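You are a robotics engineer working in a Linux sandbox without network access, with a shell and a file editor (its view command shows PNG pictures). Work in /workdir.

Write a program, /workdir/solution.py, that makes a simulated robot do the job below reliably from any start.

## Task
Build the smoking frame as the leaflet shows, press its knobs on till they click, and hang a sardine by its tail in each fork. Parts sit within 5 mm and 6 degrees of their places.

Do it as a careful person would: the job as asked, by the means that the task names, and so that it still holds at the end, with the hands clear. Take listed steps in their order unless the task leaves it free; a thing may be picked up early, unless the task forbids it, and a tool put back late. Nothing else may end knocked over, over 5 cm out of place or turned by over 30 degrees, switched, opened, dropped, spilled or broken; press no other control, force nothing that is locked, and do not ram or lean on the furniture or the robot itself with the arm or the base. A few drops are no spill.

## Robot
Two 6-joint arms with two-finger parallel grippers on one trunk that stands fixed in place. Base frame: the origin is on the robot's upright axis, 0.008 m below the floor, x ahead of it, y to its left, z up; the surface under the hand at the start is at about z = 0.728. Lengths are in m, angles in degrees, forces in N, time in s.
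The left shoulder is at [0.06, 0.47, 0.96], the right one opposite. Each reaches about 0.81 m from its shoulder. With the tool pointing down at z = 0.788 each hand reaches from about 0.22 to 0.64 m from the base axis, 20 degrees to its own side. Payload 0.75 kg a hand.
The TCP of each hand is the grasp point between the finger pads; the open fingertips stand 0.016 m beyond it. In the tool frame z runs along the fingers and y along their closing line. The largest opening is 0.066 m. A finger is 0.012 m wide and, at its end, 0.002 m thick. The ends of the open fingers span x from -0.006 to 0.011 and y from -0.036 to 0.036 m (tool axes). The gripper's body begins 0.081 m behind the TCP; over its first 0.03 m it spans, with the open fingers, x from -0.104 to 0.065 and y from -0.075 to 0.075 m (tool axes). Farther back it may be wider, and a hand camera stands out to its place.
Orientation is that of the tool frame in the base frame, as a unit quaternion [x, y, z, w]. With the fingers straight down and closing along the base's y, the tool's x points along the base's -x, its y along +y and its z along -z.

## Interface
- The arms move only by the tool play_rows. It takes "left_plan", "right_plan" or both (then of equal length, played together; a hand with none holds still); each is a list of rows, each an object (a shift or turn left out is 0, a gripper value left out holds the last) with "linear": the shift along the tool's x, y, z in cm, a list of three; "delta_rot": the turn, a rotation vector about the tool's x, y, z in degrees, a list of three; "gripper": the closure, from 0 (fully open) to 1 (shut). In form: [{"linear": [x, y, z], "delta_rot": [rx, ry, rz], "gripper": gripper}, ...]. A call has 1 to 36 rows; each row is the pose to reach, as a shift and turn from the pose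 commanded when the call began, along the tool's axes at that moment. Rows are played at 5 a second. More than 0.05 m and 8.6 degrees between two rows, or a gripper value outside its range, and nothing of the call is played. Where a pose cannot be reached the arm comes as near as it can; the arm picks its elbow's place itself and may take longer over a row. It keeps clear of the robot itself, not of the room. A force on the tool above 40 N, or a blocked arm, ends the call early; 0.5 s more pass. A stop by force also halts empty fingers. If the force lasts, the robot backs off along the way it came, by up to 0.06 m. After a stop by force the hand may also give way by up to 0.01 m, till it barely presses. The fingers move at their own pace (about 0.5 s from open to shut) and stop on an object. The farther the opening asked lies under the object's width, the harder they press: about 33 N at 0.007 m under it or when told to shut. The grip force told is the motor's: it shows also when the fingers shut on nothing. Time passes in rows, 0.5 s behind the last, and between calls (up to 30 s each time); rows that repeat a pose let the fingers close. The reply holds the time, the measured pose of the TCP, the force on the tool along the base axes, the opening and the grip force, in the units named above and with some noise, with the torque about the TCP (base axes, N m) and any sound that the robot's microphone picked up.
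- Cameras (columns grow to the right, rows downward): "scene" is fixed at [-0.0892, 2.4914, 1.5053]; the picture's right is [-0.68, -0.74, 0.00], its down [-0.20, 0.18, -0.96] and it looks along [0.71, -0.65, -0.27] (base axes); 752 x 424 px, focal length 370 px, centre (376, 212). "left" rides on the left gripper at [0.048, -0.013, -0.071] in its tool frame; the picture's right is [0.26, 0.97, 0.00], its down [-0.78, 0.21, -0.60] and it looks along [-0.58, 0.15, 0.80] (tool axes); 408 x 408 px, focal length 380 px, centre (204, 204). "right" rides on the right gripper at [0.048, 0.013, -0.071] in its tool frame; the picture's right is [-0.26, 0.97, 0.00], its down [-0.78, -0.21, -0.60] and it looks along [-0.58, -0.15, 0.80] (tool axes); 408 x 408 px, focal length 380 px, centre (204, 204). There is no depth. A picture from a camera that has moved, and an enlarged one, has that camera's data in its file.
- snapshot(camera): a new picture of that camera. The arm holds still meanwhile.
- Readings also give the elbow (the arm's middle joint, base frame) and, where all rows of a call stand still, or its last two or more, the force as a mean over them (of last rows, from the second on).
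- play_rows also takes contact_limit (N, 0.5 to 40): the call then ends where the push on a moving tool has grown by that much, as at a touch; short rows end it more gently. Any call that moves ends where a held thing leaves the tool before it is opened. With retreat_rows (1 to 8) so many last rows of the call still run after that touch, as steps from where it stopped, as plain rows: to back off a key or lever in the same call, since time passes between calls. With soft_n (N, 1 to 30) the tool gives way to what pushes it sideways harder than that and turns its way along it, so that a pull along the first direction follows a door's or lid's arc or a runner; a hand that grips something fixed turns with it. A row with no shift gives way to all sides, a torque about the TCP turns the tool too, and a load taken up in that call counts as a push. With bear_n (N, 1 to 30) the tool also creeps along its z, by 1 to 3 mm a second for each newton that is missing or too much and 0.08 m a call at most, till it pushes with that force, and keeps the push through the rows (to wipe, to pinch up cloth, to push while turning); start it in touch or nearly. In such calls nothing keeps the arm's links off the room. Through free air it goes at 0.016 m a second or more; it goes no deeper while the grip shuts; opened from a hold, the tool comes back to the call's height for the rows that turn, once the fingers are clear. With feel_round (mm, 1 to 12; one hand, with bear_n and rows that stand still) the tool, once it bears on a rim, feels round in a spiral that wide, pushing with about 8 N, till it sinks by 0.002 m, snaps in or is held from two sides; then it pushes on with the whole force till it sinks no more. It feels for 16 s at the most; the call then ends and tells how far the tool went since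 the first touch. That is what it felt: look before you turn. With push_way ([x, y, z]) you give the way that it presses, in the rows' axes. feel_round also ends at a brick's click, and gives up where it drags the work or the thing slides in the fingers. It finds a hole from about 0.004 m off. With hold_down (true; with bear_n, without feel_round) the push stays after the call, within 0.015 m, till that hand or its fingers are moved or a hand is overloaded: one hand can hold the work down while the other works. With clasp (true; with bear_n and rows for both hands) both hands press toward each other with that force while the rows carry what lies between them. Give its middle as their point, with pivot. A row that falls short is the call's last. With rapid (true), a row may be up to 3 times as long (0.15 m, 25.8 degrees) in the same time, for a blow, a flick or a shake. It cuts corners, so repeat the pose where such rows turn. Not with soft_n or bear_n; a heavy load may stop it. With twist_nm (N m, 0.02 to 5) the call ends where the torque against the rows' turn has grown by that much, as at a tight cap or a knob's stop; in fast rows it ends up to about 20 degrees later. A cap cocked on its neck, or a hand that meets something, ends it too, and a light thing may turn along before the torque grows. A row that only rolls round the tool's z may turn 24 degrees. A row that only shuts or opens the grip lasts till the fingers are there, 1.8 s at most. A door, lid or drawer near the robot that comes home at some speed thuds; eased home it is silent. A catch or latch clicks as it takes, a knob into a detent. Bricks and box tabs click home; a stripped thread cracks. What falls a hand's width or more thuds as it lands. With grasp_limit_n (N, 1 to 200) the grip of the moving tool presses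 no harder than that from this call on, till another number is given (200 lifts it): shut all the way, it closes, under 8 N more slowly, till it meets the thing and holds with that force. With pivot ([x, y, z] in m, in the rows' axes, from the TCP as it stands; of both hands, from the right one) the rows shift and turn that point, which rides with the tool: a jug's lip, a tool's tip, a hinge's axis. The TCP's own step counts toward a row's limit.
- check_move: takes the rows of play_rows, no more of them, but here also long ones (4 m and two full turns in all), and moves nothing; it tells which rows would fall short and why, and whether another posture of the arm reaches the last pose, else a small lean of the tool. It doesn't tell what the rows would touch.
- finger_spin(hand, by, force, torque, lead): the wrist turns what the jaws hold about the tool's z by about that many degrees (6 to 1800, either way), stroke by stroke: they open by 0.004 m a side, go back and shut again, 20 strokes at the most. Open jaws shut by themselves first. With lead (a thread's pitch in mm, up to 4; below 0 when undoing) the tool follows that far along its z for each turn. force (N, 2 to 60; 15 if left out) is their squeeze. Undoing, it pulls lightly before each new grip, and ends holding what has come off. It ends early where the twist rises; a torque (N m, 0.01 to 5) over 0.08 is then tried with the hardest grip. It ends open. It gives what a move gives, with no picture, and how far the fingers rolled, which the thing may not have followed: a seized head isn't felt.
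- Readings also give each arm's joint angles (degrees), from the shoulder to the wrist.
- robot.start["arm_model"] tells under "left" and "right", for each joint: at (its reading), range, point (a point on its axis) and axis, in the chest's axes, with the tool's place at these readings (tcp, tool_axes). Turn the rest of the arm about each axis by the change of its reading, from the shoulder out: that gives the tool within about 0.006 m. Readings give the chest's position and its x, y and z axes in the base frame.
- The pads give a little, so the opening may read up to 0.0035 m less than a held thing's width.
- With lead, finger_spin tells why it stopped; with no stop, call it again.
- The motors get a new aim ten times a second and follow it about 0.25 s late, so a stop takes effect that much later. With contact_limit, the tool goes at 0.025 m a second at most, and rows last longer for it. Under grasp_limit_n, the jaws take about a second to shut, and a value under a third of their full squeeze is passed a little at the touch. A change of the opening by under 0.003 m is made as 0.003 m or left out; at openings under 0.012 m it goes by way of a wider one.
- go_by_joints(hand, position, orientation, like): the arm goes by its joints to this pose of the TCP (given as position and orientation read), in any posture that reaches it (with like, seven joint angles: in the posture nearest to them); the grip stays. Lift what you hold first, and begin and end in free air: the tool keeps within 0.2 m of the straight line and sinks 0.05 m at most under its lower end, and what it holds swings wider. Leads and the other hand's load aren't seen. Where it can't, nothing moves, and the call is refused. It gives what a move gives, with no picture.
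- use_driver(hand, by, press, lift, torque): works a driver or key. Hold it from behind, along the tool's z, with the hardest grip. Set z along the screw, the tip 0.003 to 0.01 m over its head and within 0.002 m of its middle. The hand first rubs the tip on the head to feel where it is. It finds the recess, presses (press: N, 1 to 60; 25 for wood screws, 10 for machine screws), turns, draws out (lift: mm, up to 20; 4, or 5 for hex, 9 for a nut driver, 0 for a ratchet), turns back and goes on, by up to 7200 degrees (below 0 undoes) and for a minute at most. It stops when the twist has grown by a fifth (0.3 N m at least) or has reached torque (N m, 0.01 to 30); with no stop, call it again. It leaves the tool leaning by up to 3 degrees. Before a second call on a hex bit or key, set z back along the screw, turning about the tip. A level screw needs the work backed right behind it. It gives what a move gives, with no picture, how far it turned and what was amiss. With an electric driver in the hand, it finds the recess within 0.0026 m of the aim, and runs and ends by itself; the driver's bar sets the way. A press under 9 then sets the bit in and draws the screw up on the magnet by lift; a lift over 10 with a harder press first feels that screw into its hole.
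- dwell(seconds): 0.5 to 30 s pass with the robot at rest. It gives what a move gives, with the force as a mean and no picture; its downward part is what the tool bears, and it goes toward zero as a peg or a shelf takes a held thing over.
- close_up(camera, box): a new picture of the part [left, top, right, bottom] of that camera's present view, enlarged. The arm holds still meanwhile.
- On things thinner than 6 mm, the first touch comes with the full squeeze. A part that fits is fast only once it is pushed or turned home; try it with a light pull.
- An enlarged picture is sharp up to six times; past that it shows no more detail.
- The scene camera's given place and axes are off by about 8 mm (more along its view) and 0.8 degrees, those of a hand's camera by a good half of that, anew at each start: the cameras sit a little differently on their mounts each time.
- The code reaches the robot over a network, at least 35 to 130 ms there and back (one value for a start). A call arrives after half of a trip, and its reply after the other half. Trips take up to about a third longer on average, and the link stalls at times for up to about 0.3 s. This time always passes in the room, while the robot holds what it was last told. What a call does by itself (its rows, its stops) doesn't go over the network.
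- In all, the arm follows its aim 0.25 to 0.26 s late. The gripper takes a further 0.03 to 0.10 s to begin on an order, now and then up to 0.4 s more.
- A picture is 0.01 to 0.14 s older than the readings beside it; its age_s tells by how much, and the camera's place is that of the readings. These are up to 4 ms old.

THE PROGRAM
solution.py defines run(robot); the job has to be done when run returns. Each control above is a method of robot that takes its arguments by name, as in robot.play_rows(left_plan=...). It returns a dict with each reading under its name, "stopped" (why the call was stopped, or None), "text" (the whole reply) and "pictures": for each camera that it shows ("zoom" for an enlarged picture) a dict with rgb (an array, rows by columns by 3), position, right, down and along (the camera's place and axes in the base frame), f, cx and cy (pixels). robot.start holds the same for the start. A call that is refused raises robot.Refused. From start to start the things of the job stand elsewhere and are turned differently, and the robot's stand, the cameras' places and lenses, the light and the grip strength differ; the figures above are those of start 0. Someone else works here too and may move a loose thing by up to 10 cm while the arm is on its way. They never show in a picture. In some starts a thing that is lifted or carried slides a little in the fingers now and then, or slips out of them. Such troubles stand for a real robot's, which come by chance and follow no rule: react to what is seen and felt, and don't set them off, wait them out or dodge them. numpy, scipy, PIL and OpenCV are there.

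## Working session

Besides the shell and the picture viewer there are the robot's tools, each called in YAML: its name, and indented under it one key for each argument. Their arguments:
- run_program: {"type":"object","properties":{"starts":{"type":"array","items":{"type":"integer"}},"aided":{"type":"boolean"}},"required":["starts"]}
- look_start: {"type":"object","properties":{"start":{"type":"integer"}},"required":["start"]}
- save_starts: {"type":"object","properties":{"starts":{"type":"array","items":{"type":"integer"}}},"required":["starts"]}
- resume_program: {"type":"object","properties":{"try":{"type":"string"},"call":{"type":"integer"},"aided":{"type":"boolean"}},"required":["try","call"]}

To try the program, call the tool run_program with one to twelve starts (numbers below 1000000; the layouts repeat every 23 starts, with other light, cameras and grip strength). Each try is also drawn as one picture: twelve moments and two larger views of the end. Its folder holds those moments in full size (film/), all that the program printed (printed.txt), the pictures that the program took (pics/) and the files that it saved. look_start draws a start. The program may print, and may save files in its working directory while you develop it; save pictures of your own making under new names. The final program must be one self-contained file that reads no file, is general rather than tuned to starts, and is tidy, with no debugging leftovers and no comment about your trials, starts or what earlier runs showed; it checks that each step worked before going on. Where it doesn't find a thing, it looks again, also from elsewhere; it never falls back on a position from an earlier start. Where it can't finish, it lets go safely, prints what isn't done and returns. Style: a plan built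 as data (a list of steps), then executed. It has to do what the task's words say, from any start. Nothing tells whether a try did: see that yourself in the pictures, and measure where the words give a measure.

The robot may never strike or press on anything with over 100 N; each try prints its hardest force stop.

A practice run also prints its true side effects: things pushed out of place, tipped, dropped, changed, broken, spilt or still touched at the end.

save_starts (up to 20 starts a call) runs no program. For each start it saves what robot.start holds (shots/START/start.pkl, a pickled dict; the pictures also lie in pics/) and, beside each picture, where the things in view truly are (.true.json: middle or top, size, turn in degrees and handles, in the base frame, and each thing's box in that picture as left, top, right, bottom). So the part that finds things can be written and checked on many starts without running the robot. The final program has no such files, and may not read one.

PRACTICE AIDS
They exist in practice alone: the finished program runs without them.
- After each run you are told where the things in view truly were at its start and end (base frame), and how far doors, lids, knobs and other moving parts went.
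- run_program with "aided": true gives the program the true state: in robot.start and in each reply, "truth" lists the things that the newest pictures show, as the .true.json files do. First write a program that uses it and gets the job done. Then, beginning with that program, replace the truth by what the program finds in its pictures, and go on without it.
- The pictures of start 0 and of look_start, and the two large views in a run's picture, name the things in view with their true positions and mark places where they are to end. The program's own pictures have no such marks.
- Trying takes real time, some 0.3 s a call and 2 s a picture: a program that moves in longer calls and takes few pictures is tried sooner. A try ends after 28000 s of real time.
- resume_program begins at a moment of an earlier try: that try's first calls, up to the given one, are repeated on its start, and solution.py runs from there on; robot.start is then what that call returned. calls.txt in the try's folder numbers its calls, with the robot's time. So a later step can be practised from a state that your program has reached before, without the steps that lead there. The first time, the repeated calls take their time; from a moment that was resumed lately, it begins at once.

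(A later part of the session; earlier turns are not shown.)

```bash
cd /workdir && wc -l src/*.py && cat src/a_geom.py src/c_parts.py
```

```text
   193 src/a_geom.py
   367 src/b_vision.py
   280 src/c_parts.py
   338 src/d_arm.py
   153 src/e_room.py
   339 src/f_survey.py
   185 src/g_eyes.py
   214 src/h_steps.py
   210 src/i_plan.py
   266 src/j_work.py
  2545 total
import collections
import contextlib
import copy
import functools
import itertools
import math
import re

import cv2
import numpy as np
from scipy import linalg, ndimage, optimize
from scipy.spatial import ConvexHull
from scipy.spatial.distance import cdist
from scipy.spatial.transform import Rotation

# ---------------------------------------------------------------------------
# Geometry: poses are 4 x 4 matrices, lengths are metres, angles are radians
# ---------------------------------------------------------------------------

MM = 0.001
DEG = math.pi / 180
EX, EY, EZ = np.eye(3)


def vec(*values):
    return np.array(values, float)


def norm(v):
    return np.linalg.norm(v, axis=-1)


def unit(v):
    v = np.asarray(v, float)
    return v / np.maximum(np.linalg.norm(v, axis=-1, keepdims=True), 1e-12)


def wrap(angle, period=2 * math.pi):
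    return (angle + period / 2) % period - period / 2


def rot(vector):
    return cv2.Rodrigues(np.asarray(vector, float))[0]


def rotvec(matrix):
    return Rotation.from_matrix(matrix[:3, :3]).as_rotvec()


def pose(position=(0, 0, 0), rotation=None):
    T = np.eye(4)
    T[:3, 3] = position
    if rotation is not None:
        T[:3, :3] = rotation
    return T


def flat_pose(x, y, z, yaw):
    return pose((x, y, z), rot(EZ * yaw))


def offset(x=0, y=0, z=0):
    """A shift given in millimetres."""
    return pose(vec(x, y, z) * MM)


def spin(axis, degrees):
    return pose(rotation=rot(axis * degrees * DEG))


def yaw_of(T):
    return math.atan2(T[1, 0], T[0, 0])


def inv(T):
    return pose(-T[:3, :3].T @ T[:3, 3], T[:3, :3].T)


def apply(T, points):
    return np.asarray(points, float) @ T[:3, :3].T + T[:3, 3]


def shifted(T, shift):
    return pose(T[:3, 3] + shift, T[:3, :3])


def turned(T, turn, about):
    R = rot(turn)
    return pose(about + R @ (T[:3, 3] - about), R @ T[:3, :3])


def axes_zy(z, y):
    """The rotation with this z axis whose y axis is nearest to the given one."""
    z = unit(z)
    x = unit(np.cross(y, z))
    return np.column_stack([x, np.cross(z, x), z])


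def gap(A, B):
    """Distance and angle between two poses."""
    return norm(A[:3, 3] - B[:3, 3]), norm(rotvec(A[:3, :3].T @ B[:3, :3]))


def between(A, B, t):
    turn = rotvec(A[:3, :3].T @ B[:3, :3])
    return pose(A[:3, 3] + t * (B[:3, 3] - A[:3, 3]), A[:3, :3] @ rot(t * turn))


def twist(x):
    return pose(x[:3], rot(x[3:6]))


def slopes(function, x, sigma):
    """The change of a function for one sigma of each unknown."""
    base = function(x)
    return np.column_stack([(function(x + d) - base) / 1e-3 for d in np.diag(sigma) * 1e-3])


def filled(postures):
    """The postures with more between them, a degree apart at most."""
    return np.array(postures[:1] + [q for a, b in zip(postures, postures[1:])
                                    for q in np.linspace(a, b, 2 + int(np.abs(b - a).max() / DEG))[1:]])


class Kinematics:
    """A six-joint arm with a spherical wrist, measured from the robot's arm model."""

    JOINTS = [0, 1, 3, 4, 5, 6]

    def __init__(self, model, chest):
        points = np.array(model["point"]) + chest
        self.shoulder, self.stand = points[1], np.eye(3)
        self.sign = math.copysign(1, model["axis"][0][2])
        self.limits = np.array(model["range"])[self.JOINTS] * DEG
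        at = np.array(model["at"])[self.JOINTS] * DEG
        upper = rot(-EZ * self.sign * at[0]) @ (points[3] - points[1])
        self.crank = math.atan2(upper[0], upper[2]) - at[1]
        self.upper, self.fore, self.aside = norm(upper), norm(points[5] - points[3]), 0.0
        self.hand = norm(np.array(model["tcp"]) + chest - points[5])

    def altered(self, shift, lean, links):
        """This arm with its shoulder shifted and leant, and its links changed."""
        arm = copy.copy(self)
        arm.shoulder, arm.stand = self.shoulder + shift, rot((*lean, 0))
        arm.upper, arm.fore, arm.aside = links + (self.upper, self.fore, self.aside)
        return arm

    def chain(self, q):
        """The tool's pose, and a point on and the direction of each joint's axis."""
        s = self.sign
        waist = self.stand @ rot(EZ * s * q[0])
        lean = q[1] + self.crank
        elbow = self.shoulder + waist @ (math.sin(lean) * self.upper, self.aside, math.cos(lean) * self.upper)
        fore = waist @ rot(EY * (q[1] + q[2])) @ rot(EZ * s * q[3])
        wrist = elbow + fore[:, 2] * self.fore
        tool = fore @ rot(EY * q[4]) @ rot(EZ * s * q[5])
        points = np.array([self.shoulder, self.shoulder, elbow, wrist, wrist, wrist])
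        axes = np.array([s * waist[:, 2], waist[:, 1], waist[:, 1], s * fore[:, 2], fore[:, 1], s * tool[:, 2]])
        return pose(wrist + tool[:, 2] * self.hand, tool), points, axes

    def forward(self, q):
        return self.chain(q)[0]

    def jacobian(self, q):
        T, points, axes = self.chain(q)
        return np.hstack([np.cross(axes, T[:3, 3] - points), axes]).T

    def solutions(self, T, margin=4 * DEG):
        """The postures that reach the pose with this margin to every joint's end."""
        w = (T[:3, 3] - T[:3, 2] * self.hand - self.shoulder) @ self.stand
        out = math.sqrt(max(w[0] ** 2 + w[1] ** 2 - self.aside ** 2, 0))
        bend = (out ** 2 + w[2] ** 2 - self.upper ** 2 - self.fore ** 2) / (2 * self.upper * self.fore)
        if abs(bend) > math.cos(10 * DEG + 2 * margin):
            return []
        bend = math.acos(bend)
        waist = math.atan2(w[1], w[0]) - math.atan2(self.aside, out)
        lean = math.atan2(out, w[2]) - math.atan2(self.fore * math.sin(bend), self.upper + self.fore * math.cos(bend))
        R = (self.stand @ rot(EZ * waist) @ rot(EY * (lean + bend))).T @ T[:3, :3]
        found = []
        for flip in (1, -1):
            q = vec(self.sign * waist, lean - self.crank, bend + self.crank,
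                    self.sign * math.atan2(flip * R[1, 2], flip * R[0, 2]),
                    flip * math.acos(min(1.0, max(-1.0, R[2, 2]))),
                    self.sign * math.atan2(flip * R[2, 1], -flip * R[2, 0]))
            if self.slack(q) >= margin:
                found.append(q)
        return found

    def nearest(self, T, like, margin=4 * DEG):
        return min(self.solutions(T, margin), key=lambda q: np.abs(q - like).sum(), default=None)

    def slack(self, q):
        return min((q - self.limits[:, 0]).min(), (self.limits[:, 1] - q).min())


# ---------------------------------------------------------------------------
# The kinds of things and the ways to grip them, in millimetres
# ---------------------------------------------------------------------------

SOCKET_X, SOCKET_Y, SOCKET_TOP, PLATE_TOP = 190.0, 32.0, 36.6, 7.0
SEAT_X, SEAT_Y = 86.0, -10.5
POST_LENGTH, COLLAR, BAR_HEIGHT, KNOB_HEIGHT, TROUGH_HEIGHT = 235.0, 210.0, 8.0, 31.0, 24.0
FORKS = (-145, -87, -29, 29, 87, 145)
NECK = 63.4
GIRTH = [(-93.5, 2), (-88, 6.7), (-78, 11.3), (-62, 15.1), (-44, 17.3), (-26, 17.7), (-8, 17.1),
         (12, 14.8), (32, 10.9), (48, 7.2), (NECK, 3.4)]
SPINS = [spin(EZ, a) for a in range(0, 360, 20)]
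FLANKS = [np.eye(4), spin(EX, 180)]
CORNERS = ((1, 1), (-1, 1), (-1, -1), (1, -1))


def rounded(half_x, half_y, radius, z):
    return [(x * (half_x - radius) + radius * math.cos(a), y * (half_y - radius) + radius * math.sin(a), z)
            for k, (x, y) in enumerate(CORNERS) for a in (k + np.linspace(0, 1, 5)) * math.pi / 2]


def base_shape():
    """Origin under the plate's middle; x runs along it and the sockets stand on the +y side."""
    s = Shape()
    s.box((-209.4, -54.4, 0), (209.4, 54.4, PLATE_TOP))
    s.path([(x * 209.4, y * 54.4, PLATE_TOP) for x, y in CORNERS], closed=True)
    for side in (1, -1):
        s.turned([(11, PLATE_TOP), (11, SOCKET_TOP), (7.4, SOCKET_TOP)], range(3), at=(side * SOCKET_X, SOCKET_Y))
        rim = [[(side * SEAT_X + x * half_x, SEAT_Y + y * half_y, PLATE_TOP + rise) for x, y in CORNERS]
               for half_x, half_y, rise in ((82, 29.2, 0), (83.8, 30.8, 6), (83.8, 30.8, 0))]
        for loop in rim:
            s.path(loop, closed=True)
        for k in range(4):
            s.solid([loop[j] for loop in rim for j in (k - 1, k)])
    return s


def post_shape():
    """Origin under the foot; z runs up to the pin."""
    s = Shape()
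    s.turned([(4.9, 0), (6, 1.7), (6, COLLAR - 4), (10, COLLAR - 4), (10, COLLAR), (4, COLLAR),
              (4, POST_LENGTH - 4.4), (1.6, POST_LENGTH)], rings=(0, 3, 4, 7))
    return s


def knob_shape():
    """Origin under the hole; z runs up to the head."""
    s = Shape()
    s.turned([(12, 0), (12, 18), (14, 21), (14, 27), (10, KNOB_HEIGHT)], rings=(0, 2, 3, 4))
    return s


def trough_shape():
    """Origin under its middle; x runs along it."""
    s = Shape()
    s.path(rounded(80, 27, 6, TROUGH_HEIGHT), closed=True)
    s.path(rounded(78.8, 25.8, 5, TROUGH_HEIGHT), closed=True)
    s.solid(rounded(80, 27, 6, TROUGH_HEIGHT)[::2] + rounded(78, 25, 6, 0)[::2])
    return s


def bar_shape():
    """Origin under the middle of the line through the eyes; the forks point to -y."""
    s = Shape()
    s.box((-181, -8, 0), (181, 8, BAR_HEIGHT))
    for y, z in itertools.product((-8, 8), (0, BAR_HEIGHT)):
        s.path([(-181, y, z), (181, y, z)])
    for x in (-SOCKET_X, SOCKET_X):
        s.turned([(4.4, 0), (12, 0), (12, BAR_HEIGHT), (4.4, BAR_HEIGHT)], range(4), at=(x, 0))
    for x, side in itertools.product(FORKS, (1, -1)):
        s.cone((x + side * 7.4, -8, 4.5), (x + side * 7.4, -44, 8.3), 1.8, 1.8)
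        s.cone((x + side * 7.4, -44, 8.3), (x + side * 12.8, -55, 9.6), 1.8, 1.8)
    return s


def sardine_shape():
    """Origin in its middle; x runs to the tail and z through its flanks."""
    s = Shape()
    for (a, radius_a), (b, radius_b) in zip(GIRTH, GIRTH[1:]):
        s.cone((a, 0, 0), (b, 0, 0), radius_a, radius_b, flat=0.53)
    s.path([(NECK, 3.4, 0), (93.5, 17.3, 0), (80, 0, 0), (93.5, -17.3, 0), (NECK, -3.4, 0)])
    for side in (1, -1):
        s.solid([(x, side * y, z) for x, y in ((NECK, -3.4), (NECK, 3.4), (93.5, 17.3), (80, 0)) for z in (-0.1, 0.1)])
    return s


def slab_shape(half_x, half_y, height):
    s = Shape()
    s.path([(x * half_x, y * half_y, height) for x, y in CORNERS], closed=True)
    return s


def finger_shape(side):
    """One finger in the tool's frame, with the gripper shut."""
    s = Shape()
    tip = np.array([(8.2, 1.5, 16), (8.2, 0, 16), (-1.9, 0, 16), (-1.9, 1.5, 16)]) * (1, side, 1)
    waist = np.array([(17.5, 24, -33), (17.5, 5, -33), (-19.8, 5, -33), (-19.8, 24, -33)]) * (1, side, 1)
    root = np.array([(x, y, z) for x in (29, -30) for y in (7.5, 28) for z in (-50, -66)]) * (1, side, 1)
    s.solid([tip, waist])
    s.solid(np.vstack([waist, root]))
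    s.path([(tip[0] + waist[0]) / 2, tip[0], tip[1], tip[2], waist[2]])
    return s


def hand_shape():
    """The gripper without its fingers, in the tool's frame."""
    s = Shape()
    for low, high in (((-33, -76, -118), (30, 76, -81)), ((-22, -62, -81), (20, 62, -62)),
                      ((-104, -26, -150), (-55, 26, -84)), ((25, -28, -100), (66, 28, -66)),
                      ((-58, -40, -230), (40, 40, -118))):
        s.box(low, high)
    return s


Grip = collections.namedtuple("Grip", "tool width opening cost")


def grips(point, way, across, width, depth, leans, room=10, cost=0.0):
    """Grips on a point from a way that leans about the closing line; the tips pass it by depth."""
    return [Grip(pose(vec(*point) * MM, axes_zy(rot(across * lean * DEG) @ way, across * flip))
                 @ pose(vec(-2.5, 0, depth - 16) * MM),
                 width * MM, min(width + 2 * room, 66) * MM, cost + (lean / 45) ** 2)
            for lean in leans for flip in (1, -1)]


def both_ways(*values):
    return sorted({sign * value for value in values for sign in (1, -1)})


def post_grips():
    return [grip for T in SPINS for z, cost in ((120, 0), (145, 1), (90, 1.5))
            for grip in grips((0, 0, z), -T[:3, 0], T[:3, 1], 12, 7, both_ways(0, 15, 30, 42), room=7, cost=cost)]


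def knob_grips():
    return [grip for T in SPINS[:9] for z, leans in ((24, (0, 15, 30, 40, 50, 70, 90)), (19, (125,)))
            for grip in grips((0, 0, z), -EZ, T[:3, 1], 28, 10, both_ways(*leans), room=8)]


def trough_grips():
    return [grip for x in both_ways(0, 20, 40)
            for grip in grips((x, 0, 18), -EZ, EY, 54, 6, both_ways(0, 15, 30, 40, 48), cost=(x / 20) ** 2)]


def bar_grips():
    """Across the bar's middle, or across the two prongs of a fork next to it."""
    found = grips((0, 0, 4), -EZ, EY, 16, 5, both_ways(0, 15, 30, 40), room=7)
    for x, (y, z) in itertools.product(FORKS[2:4], ((-19, 5.6), (-33, 7.1))):
        found += grips((x, y, z), -EZ, EX, 18.4, 6, both_ways(0, 15, 30, 42, 54), room=6, cost=(y / 20) ** 2)
    return found


def sardine_grips():
    return [grip for way in (EZ, -EZ) for x, cost in ((-20, 0), (-35, 0.5), (0, 1))
            for grip in grips((x, 0, 0), way, EY, 2 * np.interp(x, *zip(*GIRTH)), 5.5,
                              both_ways(0, 10, 20, 30, 42, 52), room=7, cost=cost)]


def base_handles():
    """A socket, or the rim of a seat."""
    return ([grip for x, T in itertools.product(both_ways(SOCKET_X), SPINS[:9])
             for grip in grips((x, SOCKET_Y, 27), -EZ, T[:3, 1], 22, 8, both_ways(0, 20, 35, 50))]
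            + [grip for x, y in itertools.product(both_ways(40, 80, 120, 150), both_ways(30.3))
               for grip in grips((x, SEAT_Y + y, 14), -EZ, EY, 1, 3, both_ways(30, 48), cost=2)])


def post_handles():
    """Just above the socket."""
    return [grip for T in SPINS for grip in grips((0, 0, 50), -T[:3, 0], T[:3, 1], 12, 7, (-30, -42), room=8)]


def trough_handles():
    """Across an end, or by an end's wall."""
    return [grip for side in (1, -1) for grip in grips((side * 68, 0, 18), -EZ, EY, 54, 6, both_ways(30, 42, 52))
            + grips((side * 79.4, 0, 21), -EZ, EX, 1.2, 6, both_ways(20, 32, 42))]


def sardine_handles():
    """Behind its back or belly with both open fingers, as with a rake."""
    return [grip._replace(tool=turn @ offset(-20, side * (32 + lean / 4 + abs(skew) / 1.7), -3) @ spin(EZ, skew) @ grip.tool)
            for turn, side, skew, lean in itertools.product(FLANKS, (1, -1), both_ways(0, 15, 30, 45), (15, 25, 35, 45))
            for grip in grips((0, 0, 0), -EZ, EX, 0, 0, [side * lean], room=30, cost=(skew / 20) ** 2)]


def beads(a, b, radius):
    """Balls along a line."""
    return [(*p, radius) for p in np.linspace(a, b, 2 + int(norm(vec(*a) - b) / max(1.5 * radius, 12)))]


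class Kind:
    """Boxes cover a thing as an obstacle and balls as a load; squeeze is the grip it bears (N).

    Rests are the poses in which it lies on a flat top, and sway is how far it may be turned out of
    them (degrees). Turns leave it as it was. Handles are grips by which it is slid over the table.
    """

    def __init__(self, name, shape, boxes, balls=(), grips=(), squeeze=200,
                 rests=(np.eye(4),), sway=(0.5, 0.5, 3), turns=(np.eye(4),), handles=()):
        self.name, self.shape, self.boxes, self.grips, self.squeeze = name, shape, boxes, grips, squeeze
        self.rests, self.sway, self.turns, self.handles = rests, sway, turns, handles
        self.balls = np.array(balls, float).reshape(-1, 4) * MM


BASE = Kind("base", base_shape(),
            [((-210, -55, 0), (210, 55, PLATE_TOP))]
            + [((x - 11, SOCKET_Y - 11, 0), (x + 11, SOCKET_Y + 11, SOCKET_TOP)) for x in both_ways(SOCKET_X)],
            [(x, y, PLATE_TOP, 0) for x in (-210, 210) for y in (-55, 55)] + [(0, 0, PLATE_TOP, 0)]
            + [(x, SOCKET_Y, SOCKET_TOP - 11, 11) for x in both_ways(SOCKET_X)], handles=base_handles())
POST = Kind("post", post_shape(),
            [((-6, -6, 0), (6, 6, POST_LENGTH)), ((-10, -10, COLLAR - 4), (10, 10, COLLAR))],
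            beads((0, 0, 6), (0, 0, POST_LENGTH - 6), 6) + [(0, 0, COLLAR - 2, 10)], post_grips(),
            rests=[offset(-POST_LENGTH / 2, 0, 8) @ spin(EY, 90)], sway=(2, 2, 0), turns=SPINS, handles=post_handles())
TROUGH = Kind("trough", trough_shape(), [((-80, -27, 0), (80, 27, TROUGH_HEIGHT))],
              beads((-69, -16, 12), (69, -16, 12), 13) + beads((-69, 16, 12), (69, 16, 12), 13), trough_grips(),
              sway=(2, 1, 3), turns=SPINS[::9], handles=trough_handles())
BAR = Kind("fork bar", bar_shape(),
           [((-202, -12, 0), (202, 12, BAR_HEIGHT))] + [((x - 14, -56, 2), (x + 14, 0, 11)) for x in FORKS],
           beads((-194, 0, 5), (194, 0, 5), 8) + [(x + d, -50, 8, 6) for x in FORKS for d in (-10, 10)], bar_grips(),
           sway=(5, 1, 2))
KNOB = Kind("knob", knob_shape(), [((-14, -14, 0), (14, 14, KNOB_HEIGHT))],
            [(0, 0, 12, 14), (0, 0, 20, 15)], knob_grips(),
            rests=[np.eye(4), offset(-15, 0, 12) @ spin(EY, 84.6), offset(z=KNOB_HEIGHT) @ spin(EY, 180)],
            sway=(3, 1, 0), turns=SPINS)
SARDINE = Kind("sardine", sardine_shape(),
               [((-94, -18, -9), (20, 18, 9)), ((20, -14, -7), (70, 14, 7)), ((70, -18, -2), (94, 18, 2))],
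               [(x, y, 0, 9) for x in range(-60, 21, 20) for y in (-8, 8)] + [(-82, 0, 0, 9), (40, 0, 0, 8)]
               + [(NECK, 0, 0, 4), (91, -15, 0, 3), (91, 15, 0, 3)], sardine_grips(), squeeze=6.5,
               rests=[offset(z=9.4)], sway=(16, 4, 3), turns=FLANKS, handles=sardine_handles())
CRADLE = Kind("cradle", slab_shape(80, 22, 4),
              [((-80, -22, 0), (80, 22, 4))] + [((x - 8, -15, 0), (x + 8, 15, 18)) for x in (-66, 66)],
              beads((-76, 0, 2), (76, 0, 2), 2))
REST = Kind("bar rest", Shape(), [((-124, -8, 0), (124, 8, 5))] + [((x - 9, -18, 0), (x + 9, 18, 14)) for x in (-115, 115)])
BOARD = Kind("board", slab_shape(102.5, 97.5, 10), [((-103, -98, 0), (103, 98, 10))],
             [(x, y, 5, 5) for x in both_ways(0, 45, 90) for y in both_ways(0, 43, 86)])
LEAFLET = Kind("leaflet", Shape(), [((-215, -100, 0), (215, 100, 270))])

HAND = hand_shape()
FINGERS = {side: finger_shape(side) for side in (1, -1)}
FINGER_INSIDE = [(6.8, 0.3, 14.5), (-1, 0, 14.5), (3, 0, 14.5), (-4.5, 1.2, 4), (-10, 2.7, -11), (10, 4.5, 6), (13, 11.5, -9)]
FINGER_OUTSIDE = [(7.5, -1, 18), (-2.8, -1, 17), (3, -1, 17.5), (-7.8, 0.5, 4), (-13.3, 2, -11), (12, 7.5, 6), (15, 14.5, -9)]


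class Thing:
    def __init__(self, kind, where):
        self.kind, self.pose = kind, where
        self.grip, self.members = None, [self]

    def blocks(self):
        return [block(self.pose, low, high) for low, high in self.kind.boxes]

    def balls(self, where=None):
        balls = self.kind.balls
        return np.column_stack([apply(self.pose if where is None else where, balls[:, :3]), balls[:, 3]])

    def load(self):
        return self.balls(inv(self.grip.tool))

    def around(self, x, y, z, radius):
        """Points that span a ball about one of the thing's points, in millimetres."""
        return self.point(x, y, z) + np.vstack([np.eye(3), -np.eye(3)]) * radius * MM

    def extent(self, margin=15):
        """Points that span the whole thing."""
        corners = np.array(self.kind.boxes, float).reshape(-1, 3)
        return apply(self.pose, np.array(list(itertools.product(*zip(corners.min(0) - margin, corners.max(0) + margin)))) * MM)

    def covers(self, point):
        """Whether a point lies over the thing's first box."""
        low, high = vec(*self.kind.boxes[0])[:, :2] * MM
        local = apply(inv(self.pose), point)[:2]
        return np.all((low < local) & (local < high))

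    def point(self, x, y, z):
        return apply(self.pose, vec(x, y, z) * MM)

    @property
    def middle(self):
        return self.balls()[:, :3].mean(0)
```

```bash
cd /workdir && cat src/d_arm.py
```

```text
# ---------------------------------------------------------------------------
# One arm: its readings, its calibration and moves that allow for soft joints
# ---------------------------------------------------------------------------

class Trouble(Exception):
    """A step did not work; it may be tried again."""


class Stopped(Trouble):
    """A move ended early."""


class Lost(Trouble):
    """A thing is not where it was expected."""

    def __init__(self, thing):
        super().__init__(f"the {thing.kind.name} is not to be seen where it was expected")
        self.thing = thing


class Arm:
    """Poses and postures here are true ones; only the rows sent are in the motors' terms."""

    OPEN = 0.066
    STIFFNESS = vec(43, 265, 227, 78, 37, 10)   # of each joint, N m a radian
    # The arm's unknown errors, each with the size to be expected of it.
    DOUBT = np.r_[
        [4 * MM] * 3, [0.5 * DEG] * 3,        # 0: the camera's shift and turn on its mount
        vec(2, 1.5, 1.5, 4, 3, 4) * DEG,      # 6: the joints' offsets
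        vec(0.05, 0.05, 0.2, 0.2) * DEG,      # 12: how the four loaded joints give under a torque
        [4 * MM] * 3, [0.4 * DEG] * 2,        # 16: the shoulder's shift and lean
        [1 * MM] * 3]                         # 21: the links' lengths and sideways offset

    def __init__(self, robot, side):
        start = robot.start
        model = start["arm_model"][side]
        self.robot, self.side = robot, side
        self.kin = self.nominal = Kinematics(model, vec(*start["chest position"]))
        self.motors = np.array(model["at"])[Kinematics.JOINTS] * DEG
        self.stated_mount = inv(self.nominal.forward(self.motors)) @ self.stated_camera(start["pictures"][side])
        self.errors = np.zeros(len(self.DOUBT))
        self.read(start)
        self.band_shift = np.zeros((2, 6))
        self.aim = self.motors + self.band(self.motors).mean(0)
        self.command = self.nominal.forward(self.aim)
        self.command_known = False
        self.held, self.bound_for, self.way_out = None, [], []
        self.lens = self.develop(start["pictures"][side])

    @staticmethod
    def stated_camera(data):
        u, _, v = np.linalg.svd(np.column_stack([data["right"], data["down"], data["along"]]))
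        return pose(data["position"], u @ v)

    def read(self, reply):
        """Take the readings over; the tool's pose sharpens the rounded joint angles."""
        q = np.array(reply[self.side + "_joint angles"])[Kinematics.JOINTS] * DEG
        T, J = self.nominal.forward(q), self.nominal.jacobian(q)
        turn = rotvec(Rotation.from_quat(reply[self.side + "_orientation"]).as_matrix() @ T[:3, :3].T)
        miss = np.r_[reply[self.side + "_position"] - T[:3, 3], turn, np.zeros(6)]
        weight = 1 / np.r_[[0.12 * MM] * 3, [0.07 * DEG] * 3, [0.03 * DEG] * 6]
        self.motors = q + np.linalg.lstsq(np.vstack([J, np.eye(6)]) * weight[:, None], miss * weight, rcond=None)[0]
        self.width = reply[self.side + "_width"]
        self.force = vec(*reply[self.side + "_wrist_force"])
        self.heard = reply["text"]

    def weight(self, q):
        """The torque of the arm's own weight about each joint."""
        T, points, axes = self.nominal.chain(q)
        torque = np.zeros(6)
        for mass, centre, joints in ((0.8, (points[1] + points[2]) / 2, 2), (0.75, (points[2] + points[3]) / 2, 3),
                                     (0.8, apply(T, (-0.01, 0, -0.11)), 6)):
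            lever = centre - points[:joints]
            torque[:joints] += 9.81 * mass * (lever[:, 0] * axes[:joints, 1] - lever[:, 1] * axes[:joints, 0])
        return torque

    def band(self, q):
        """How far each joint's aim has to be from it to move it down and up, against weight and friction."""
        torque = self.weight(q)
        sag = torque * vec(0, 0.16, 0.17, 0.7, 0.38, 0)
        friction = np.abs(torque) * 0.07 + vec(0.29, 0.21, 0.22, 0.1, 0.08, 0.27)
        return np.array([-sag - friction, -sag + friction]) * DEG + self.band_shift

    def feel_band(self, before, aims):
        """Shift the bands by how far the joints fell short of where these aims should have dragged them."""
        low, high = self.band(self.motors)
        expected = before
        for aim in aims:
            expected = np.clip(expected, aim - high, aim - low)
        short = np.clip(expected - self.motors, -0.6 * DEG, 0.6 * DEG)
        upward = aims[-1] - self.motors > (low + high) / 2
        self.band_shift += short * np.where([~upward, upward], 0.3, 0.2)
        middle = self.band_shift.mean(0)
        self.band_shift = middle + np.clip(self.band_shift - middle, -0.1 * (high - low), 0.1 * (high - low))

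    def misreading(self, motors, errors):
        return errors[6:12] + np.r_[0, errors[12:16], 0] * self.weight(motors)

    def steady(self, q):
        """Whether the arm's weight takes up the play of its shoulder."""
        return self.weight(q)[1] > 2.0

    def body(self, errors):
        return self.nominal.altered(errors[16:19], errors[19:21], errors[21:24])

    def learn(self, errors):
        self.errors, self.kin = errors, self.body(errors)

    def mount(self, errors=None):
        errors = self.errors if errors is None else errors
        return pose(self.stated_mount[:3, 3] + errors[:3], rot(errors[3:6]) @ self.stated_mount[:3, :3])

    def camera(self, motors, errors):
        return self.body(errors).forward(motors + self.misreading(motors, errors)) @ self.mount(errors)

    @property
    def q(self):
        return self.motors + self.misreading(self.motors, self.errors)

    @property
    def tool(self):
        return self.kin.forward(self.q)

    # -- pictures

    def finger_place(self, side, width, errors=None):
        return inv(self.mount(errors)) @ pose((0, side * width / 2, 0))

    def develop(self, data):
        """The picture, whose stated place also tells the joint angles more finely than the readings."""
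        picture = Picture(data, None)
        finer = self.nominal.nearest(self.stated_camera(data) @ inv(self.stated_mount), self.motors, -4 * DEG)
        if finer is not None and np.abs(finer - self.motors).max() < 3 * DEG:
            self.motors = finer
        picture.arm, picture.motors, picture.width = self, self.motors, self.width
        return self.register(picture)

    def register(self, picture):
        """Give a picture its camera's pose and the fingers' places by the present calibration."""
        picture.camera, picture.opening = self.camera(picture.motors, self.errors), None
        picture.screens = [(FINGERS[side], self.finger_place(side, picture.width), 1.2 * MM) for side in FINGERS]
        return picture

    def snapshot(self):
        return self.develop(self.robot.snapshot(camera=self.side)["pictures"][self.side])

    def close_up(self, points, border=6):
        """An enlarged picture of the part of the view in which the points show."""
        pixels = self.lens.pixels(apply(inv(self.tool @ self.mount()), points))
        low, high = pixels.min(0) - border, pixels.max(0) + border
        full = self.lens.size.min()
        side = max((high - low).max(), full / 6)
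        if side > 0.8 * full:
            return self.snapshot()
        corner = np.clip((low + high - side) / 2, 0, self.lens.size - side).astype(int)
        box = corner.tolist() + (corner + int(side)).tolist()
        return self.develop(self.robot.close_up(camera=self.side, box=box)["pictures"]["zoom"])

    # -- moves

    def send(self, aims, grip=None, free=True, **options):
        """Play the motors' aims as rows, in free air or not; returns why they were stopped, if they were."""
        before = self.motors
        for first in range(0, len(aims), 36):
            part = aims[first:first + 36]
            poses = [self.nominal.forward(aim) for aim in part]
            rows = []
            for T in poses:
                step = inv(self.command) @ T
                rows.append({"linear": (step[:3, 3] * 100).tolist(), "delta_rot": (rotvec(step) / DEG).tolist()})
                if grip is not None:
                    rows[-1]["gripper"] = float(np.clip(1 - grip / self.OPEN, 0, 1))
            try:
                reply = self.robot.play_rows(**{self.side + "_plan": rows}, **options)
            except self.robot.Refused as refusal:
                raise Trouble(f"a move was refused: {refusal}") from refusal
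            self.read(reply)
            stopped = reply["stopped"] or ("out of reach" if "out of reach" in self.heard else None)
            self.track([self.aim] + part, stopped)
            if stopped:
                return stopped
        if free:
            self.feel_band(before, aims)
        return None

    def track(self, aims, stopped):
        """Keep count of the commanded pose, from which the next rows are measured."""
        measured = self.nominal.forward(self.motors)
        self.aim = aims[-1]
        if stopped and "row's line" in stopped:
            line = [a + t * (b - a) for a, b in zip(aims, aims[1:]) for t in np.linspace(0, 1, 8)]
            self.aim = min(line, key=lambda aim: gap(self.nominal.forward(aim), measured)[0])
        elif stopped or gap(self.nominal.forward(self.aim), measured)[0] > 0.06:
            self.aim = self.motors
        self.command = self.nominal.forward(self.aim)
        self.command_known = self.command_known and self.aim is aims[-1]

    def by_joints(self, aim):
        """In free air, command an aim absolutely; this also gets through the straight wrist."""
        T = self.nominal.forward(aim)
        try:
            reply = self.robot.go_by_joints(
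                hand=self.side, position=T[:3, 3].tolist(), like=np.insert(aim / DEG, 2, 0).tolist(),
                orientation=Rotation.from_matrix(T[:3, :3]).as_quat().tolist())
        except self.robot.Refused:
            return self.send(list(np.linspace(self.aim, aim, 8)[1:]))
        self.read(reply)
        self.command_known = True
        self.track([self.aim, aim], reply["stopped"])
        return reply["stopped"]

    def go(self, postures, grip=None):
        """Go through postures in free air."""
        pace = (0.025, 5 * DEG) if self.held else ()
        for bent, run in itertools.groupby(filled([self.q] + postures), lambda q: abs(q[4]) > 12 * DEG):
            run = list(run)
            for leg in [run] if bent else np.array_split(run, 1 + len(run) // 20):
                stopped = self.follow(leg, *pace, grip=grip) if bent else self.by_joints(self.aim_for(leg[-1]))
                if stopped:
                    raise Stopped(stopped)
        if np.abs(self.q - postures[-1]).max() > 8 * DEG:
            raise Stopped("the arm came to another posture")
        if not self.command_known:
            self.by_joints(self.aim)

    def aim_for(self, q, lead=0):
        """The aim that brings the arm to a posture, with each joint moving down (-1), up (1) or neither."""
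        motors = q - self.misreading(q - self.misreading(q, self.errors), self.errors)
        low, high = self.band(motors)
        return motors + low + (high - low) * (1 + lead) / 2

    def lead(self):
        low, high = self.band(self.motors)
        return np.clip(2 * (self.aim - self.motors - low) / (high - low) - 1, -1, 1)

    def follow(self, postures, step=0.035, turn=7 * DEG, grip=None, **options):
        """Go through the postures, easing in and out, with sag and friction allowed for."""
        dense = filled([self.q] + list(postures))
        poses = [self.kin.forward(q) for q in dense]
        rows = np.cumsum([0] + [max(vec(*gap(a, b)) / (step, turn)) + 1e-9 for a, b in zip(poses, poses[1:])])
        count = math.ceil(rows[-1]) + 2
        pace = np.minimum(1, np.minimum(np.arange(count) + 1, count - np.arange(count)) / 3)
        marks = np.r_[0, np.cumsum(pace)] / pace.sum() * rows[-1]
        path = np.column_stack([np.interp(marks, rows, dense[:, j]) for j in range(6)])
        lead, aims = self.lead(), []
        for before, q in zip(path, path[1:]):
            lead = np.clip(lead + np.clip((q - before) / (0.06 * DEG), -1.2, 1.2), -1, 1)
            aims.append(self.aim_for(q, lead))
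        return self.send(aims + aims[-1:] * 2, grip, **options)

    def straight(self, poses, like=None):
        """The postures along straight lines through the poses, or None where they jump or end."""
        q = self.q if like is None else like
        postures = []
        for A, B in zip([self.kin.forward(q)] + list(poses), poses):
            count = math.ceil(max(vec(*gap(A, B)) / (0.008, 3 * DEG)) + 1e-6)
            for k in range(count):
                following = self.kin.nearest(between(A, B, (k + 1) / count), q, DEG)
                if following is None or np.abs(following - q).max() > 25 * DEG:
                    return None
                q = following
                postures.append(q)
        return postures

    def line(self, *poses, step=0.008, turn=3 * DEG, grip=None, free=True):
        postures = self.straight(poses)
        if postures is None:
            raise Trouble("a straight move is out of reach")
        stopped = self.follow(postures, step, turn, grip, free=free)
        if stopped:
            raise Stopped(stopped)

    def settle(self, goal, slack=(1, 1, 2), twist_slack=(1, 1, 1), point=(0, 0, 0), frame=np.eye(3), tries=7):
        """Nudge single joints till the tool's point is at its goal within slack (mm, degrees)."""
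        scale = 1 / np.r_[vec(*slack) * MM, vec(*twist_slack) * DEG]
        to_frame = np.kron(np.eye(2), frame.T) * scale[:, None]
        scatter = vec(0.06, 0.1, 0.14, 0.15, 0.17, 0.14) * DEG
        for attempt in range(tries + 1):
            tool, J = self.tool, self.kin.jacobian(self.q)
            J[:3] += np.cross(J[3:].T, tool[:3, :3] @ point).T
            J = to_frame @ J
            miss = to_frame @ np.r_[apply(goal, point) - apply(tool, point), rotvec(goal[:3, :3] @ tool[:3, :3].T)]
            if np.abs(miss).max() <= 1 or attempt == tries:
                break
            choices = []
            for used in map(np.array, list(itertools.product((0, 1), repeat=6))[1:]):
                move = np.linalg.solve((J * used).T @ (J * used) + np.eye(6) / (4 * DEG) ** 2, (J * used).T @ miss)
                choices.append((np.sum((J @ move - miss) ** 2) + np.sum((J * scatter * used) ** 2), move))
            move = min(choices, key=lambda choice: choice[0])[1]
            move = move / max(1, np.abs(move).max() / (2 * DEG))
            lead = np.where(np.abs(move) > 0.02 * DEG, np.sign(move), np.clip(self.lead(), -0.4, 0.4))
            stopped = self.send([self.aim_for(self.q + move, lead)] * 3)
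            if stopped:
                raise Stopped(stopped)
        return np.abs(miss).max()

    def bear(self, force, rest):
        """From the aim at rest, lean on what the tool touches with this force, and ease off again."""
        strain = self.kin.jacobian(self.q)[:3].T @ force / self.STIFFNESS
        self.send([rest + share * strain for share in (0.2, 0.4, 0.6, 0.75, 0.9, 1, 1, 1)], free=False)
        heard = self.heard
        print('   bear', force, self.force, self.tool[:3, 3], self.width)  # DEBUG
        self.send(list(np.linspace(self.aim, rest, 5)) + [rest], free=False)
        print('   rest', self.force, self.tool[:3, 3])  # DEBUG
        return heard + self.heard

    def haul(self, poses):
        """Draw something along these poses, pulling as much harder as it drags, and ease off at the end."""
        strain = np.zeros(6)
        for T in poses + poses[-1:] * 2:
            q = self.kin.nearest(T, self.q, DEG)
            if q is None or self.send(list(np.linspace(self.aim, self.aim_for(q) + strain, 6)[[1, 2, 3, 4, 5, 5]]), free=False):
                break
            strain += 0.8 * (q - self.q)
            strain /= max(1, norm(strain * self.STIFFNESS) / 8)
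            print('   haul', ((T - self.tool)[:3, 3] / MM).round(1), (strain * self.STIFFNESS).round(2), self.force, self.width)  # DEBUG
        self.send(list(np.linspace(self.aim, self.aim_for(self.q), 10)[1:]), free=False)

    def withdraw(self):
        """Go back into free air by the way that was noted for it."""
        way, self.way_out = self.way_out, []
        if way:
            self.line(*way, free=False)

    def holds(self):
        return 0.5 * self.held.grip.width < self.width < self.held.grip.width + 3 * MM

    def check_hold(self):
        if not self.holds():
            raise Trouble(f"the {self.held.kind.name} is not in the {self.side} hand")

    def open(self, width=OPEN):
        self.send([self.aim] * 4, width, free=False)

    def shut(self, force=200):
        self.send([self.aim] * 6, 0.0, free=False, grasp_limit_n=force)
```

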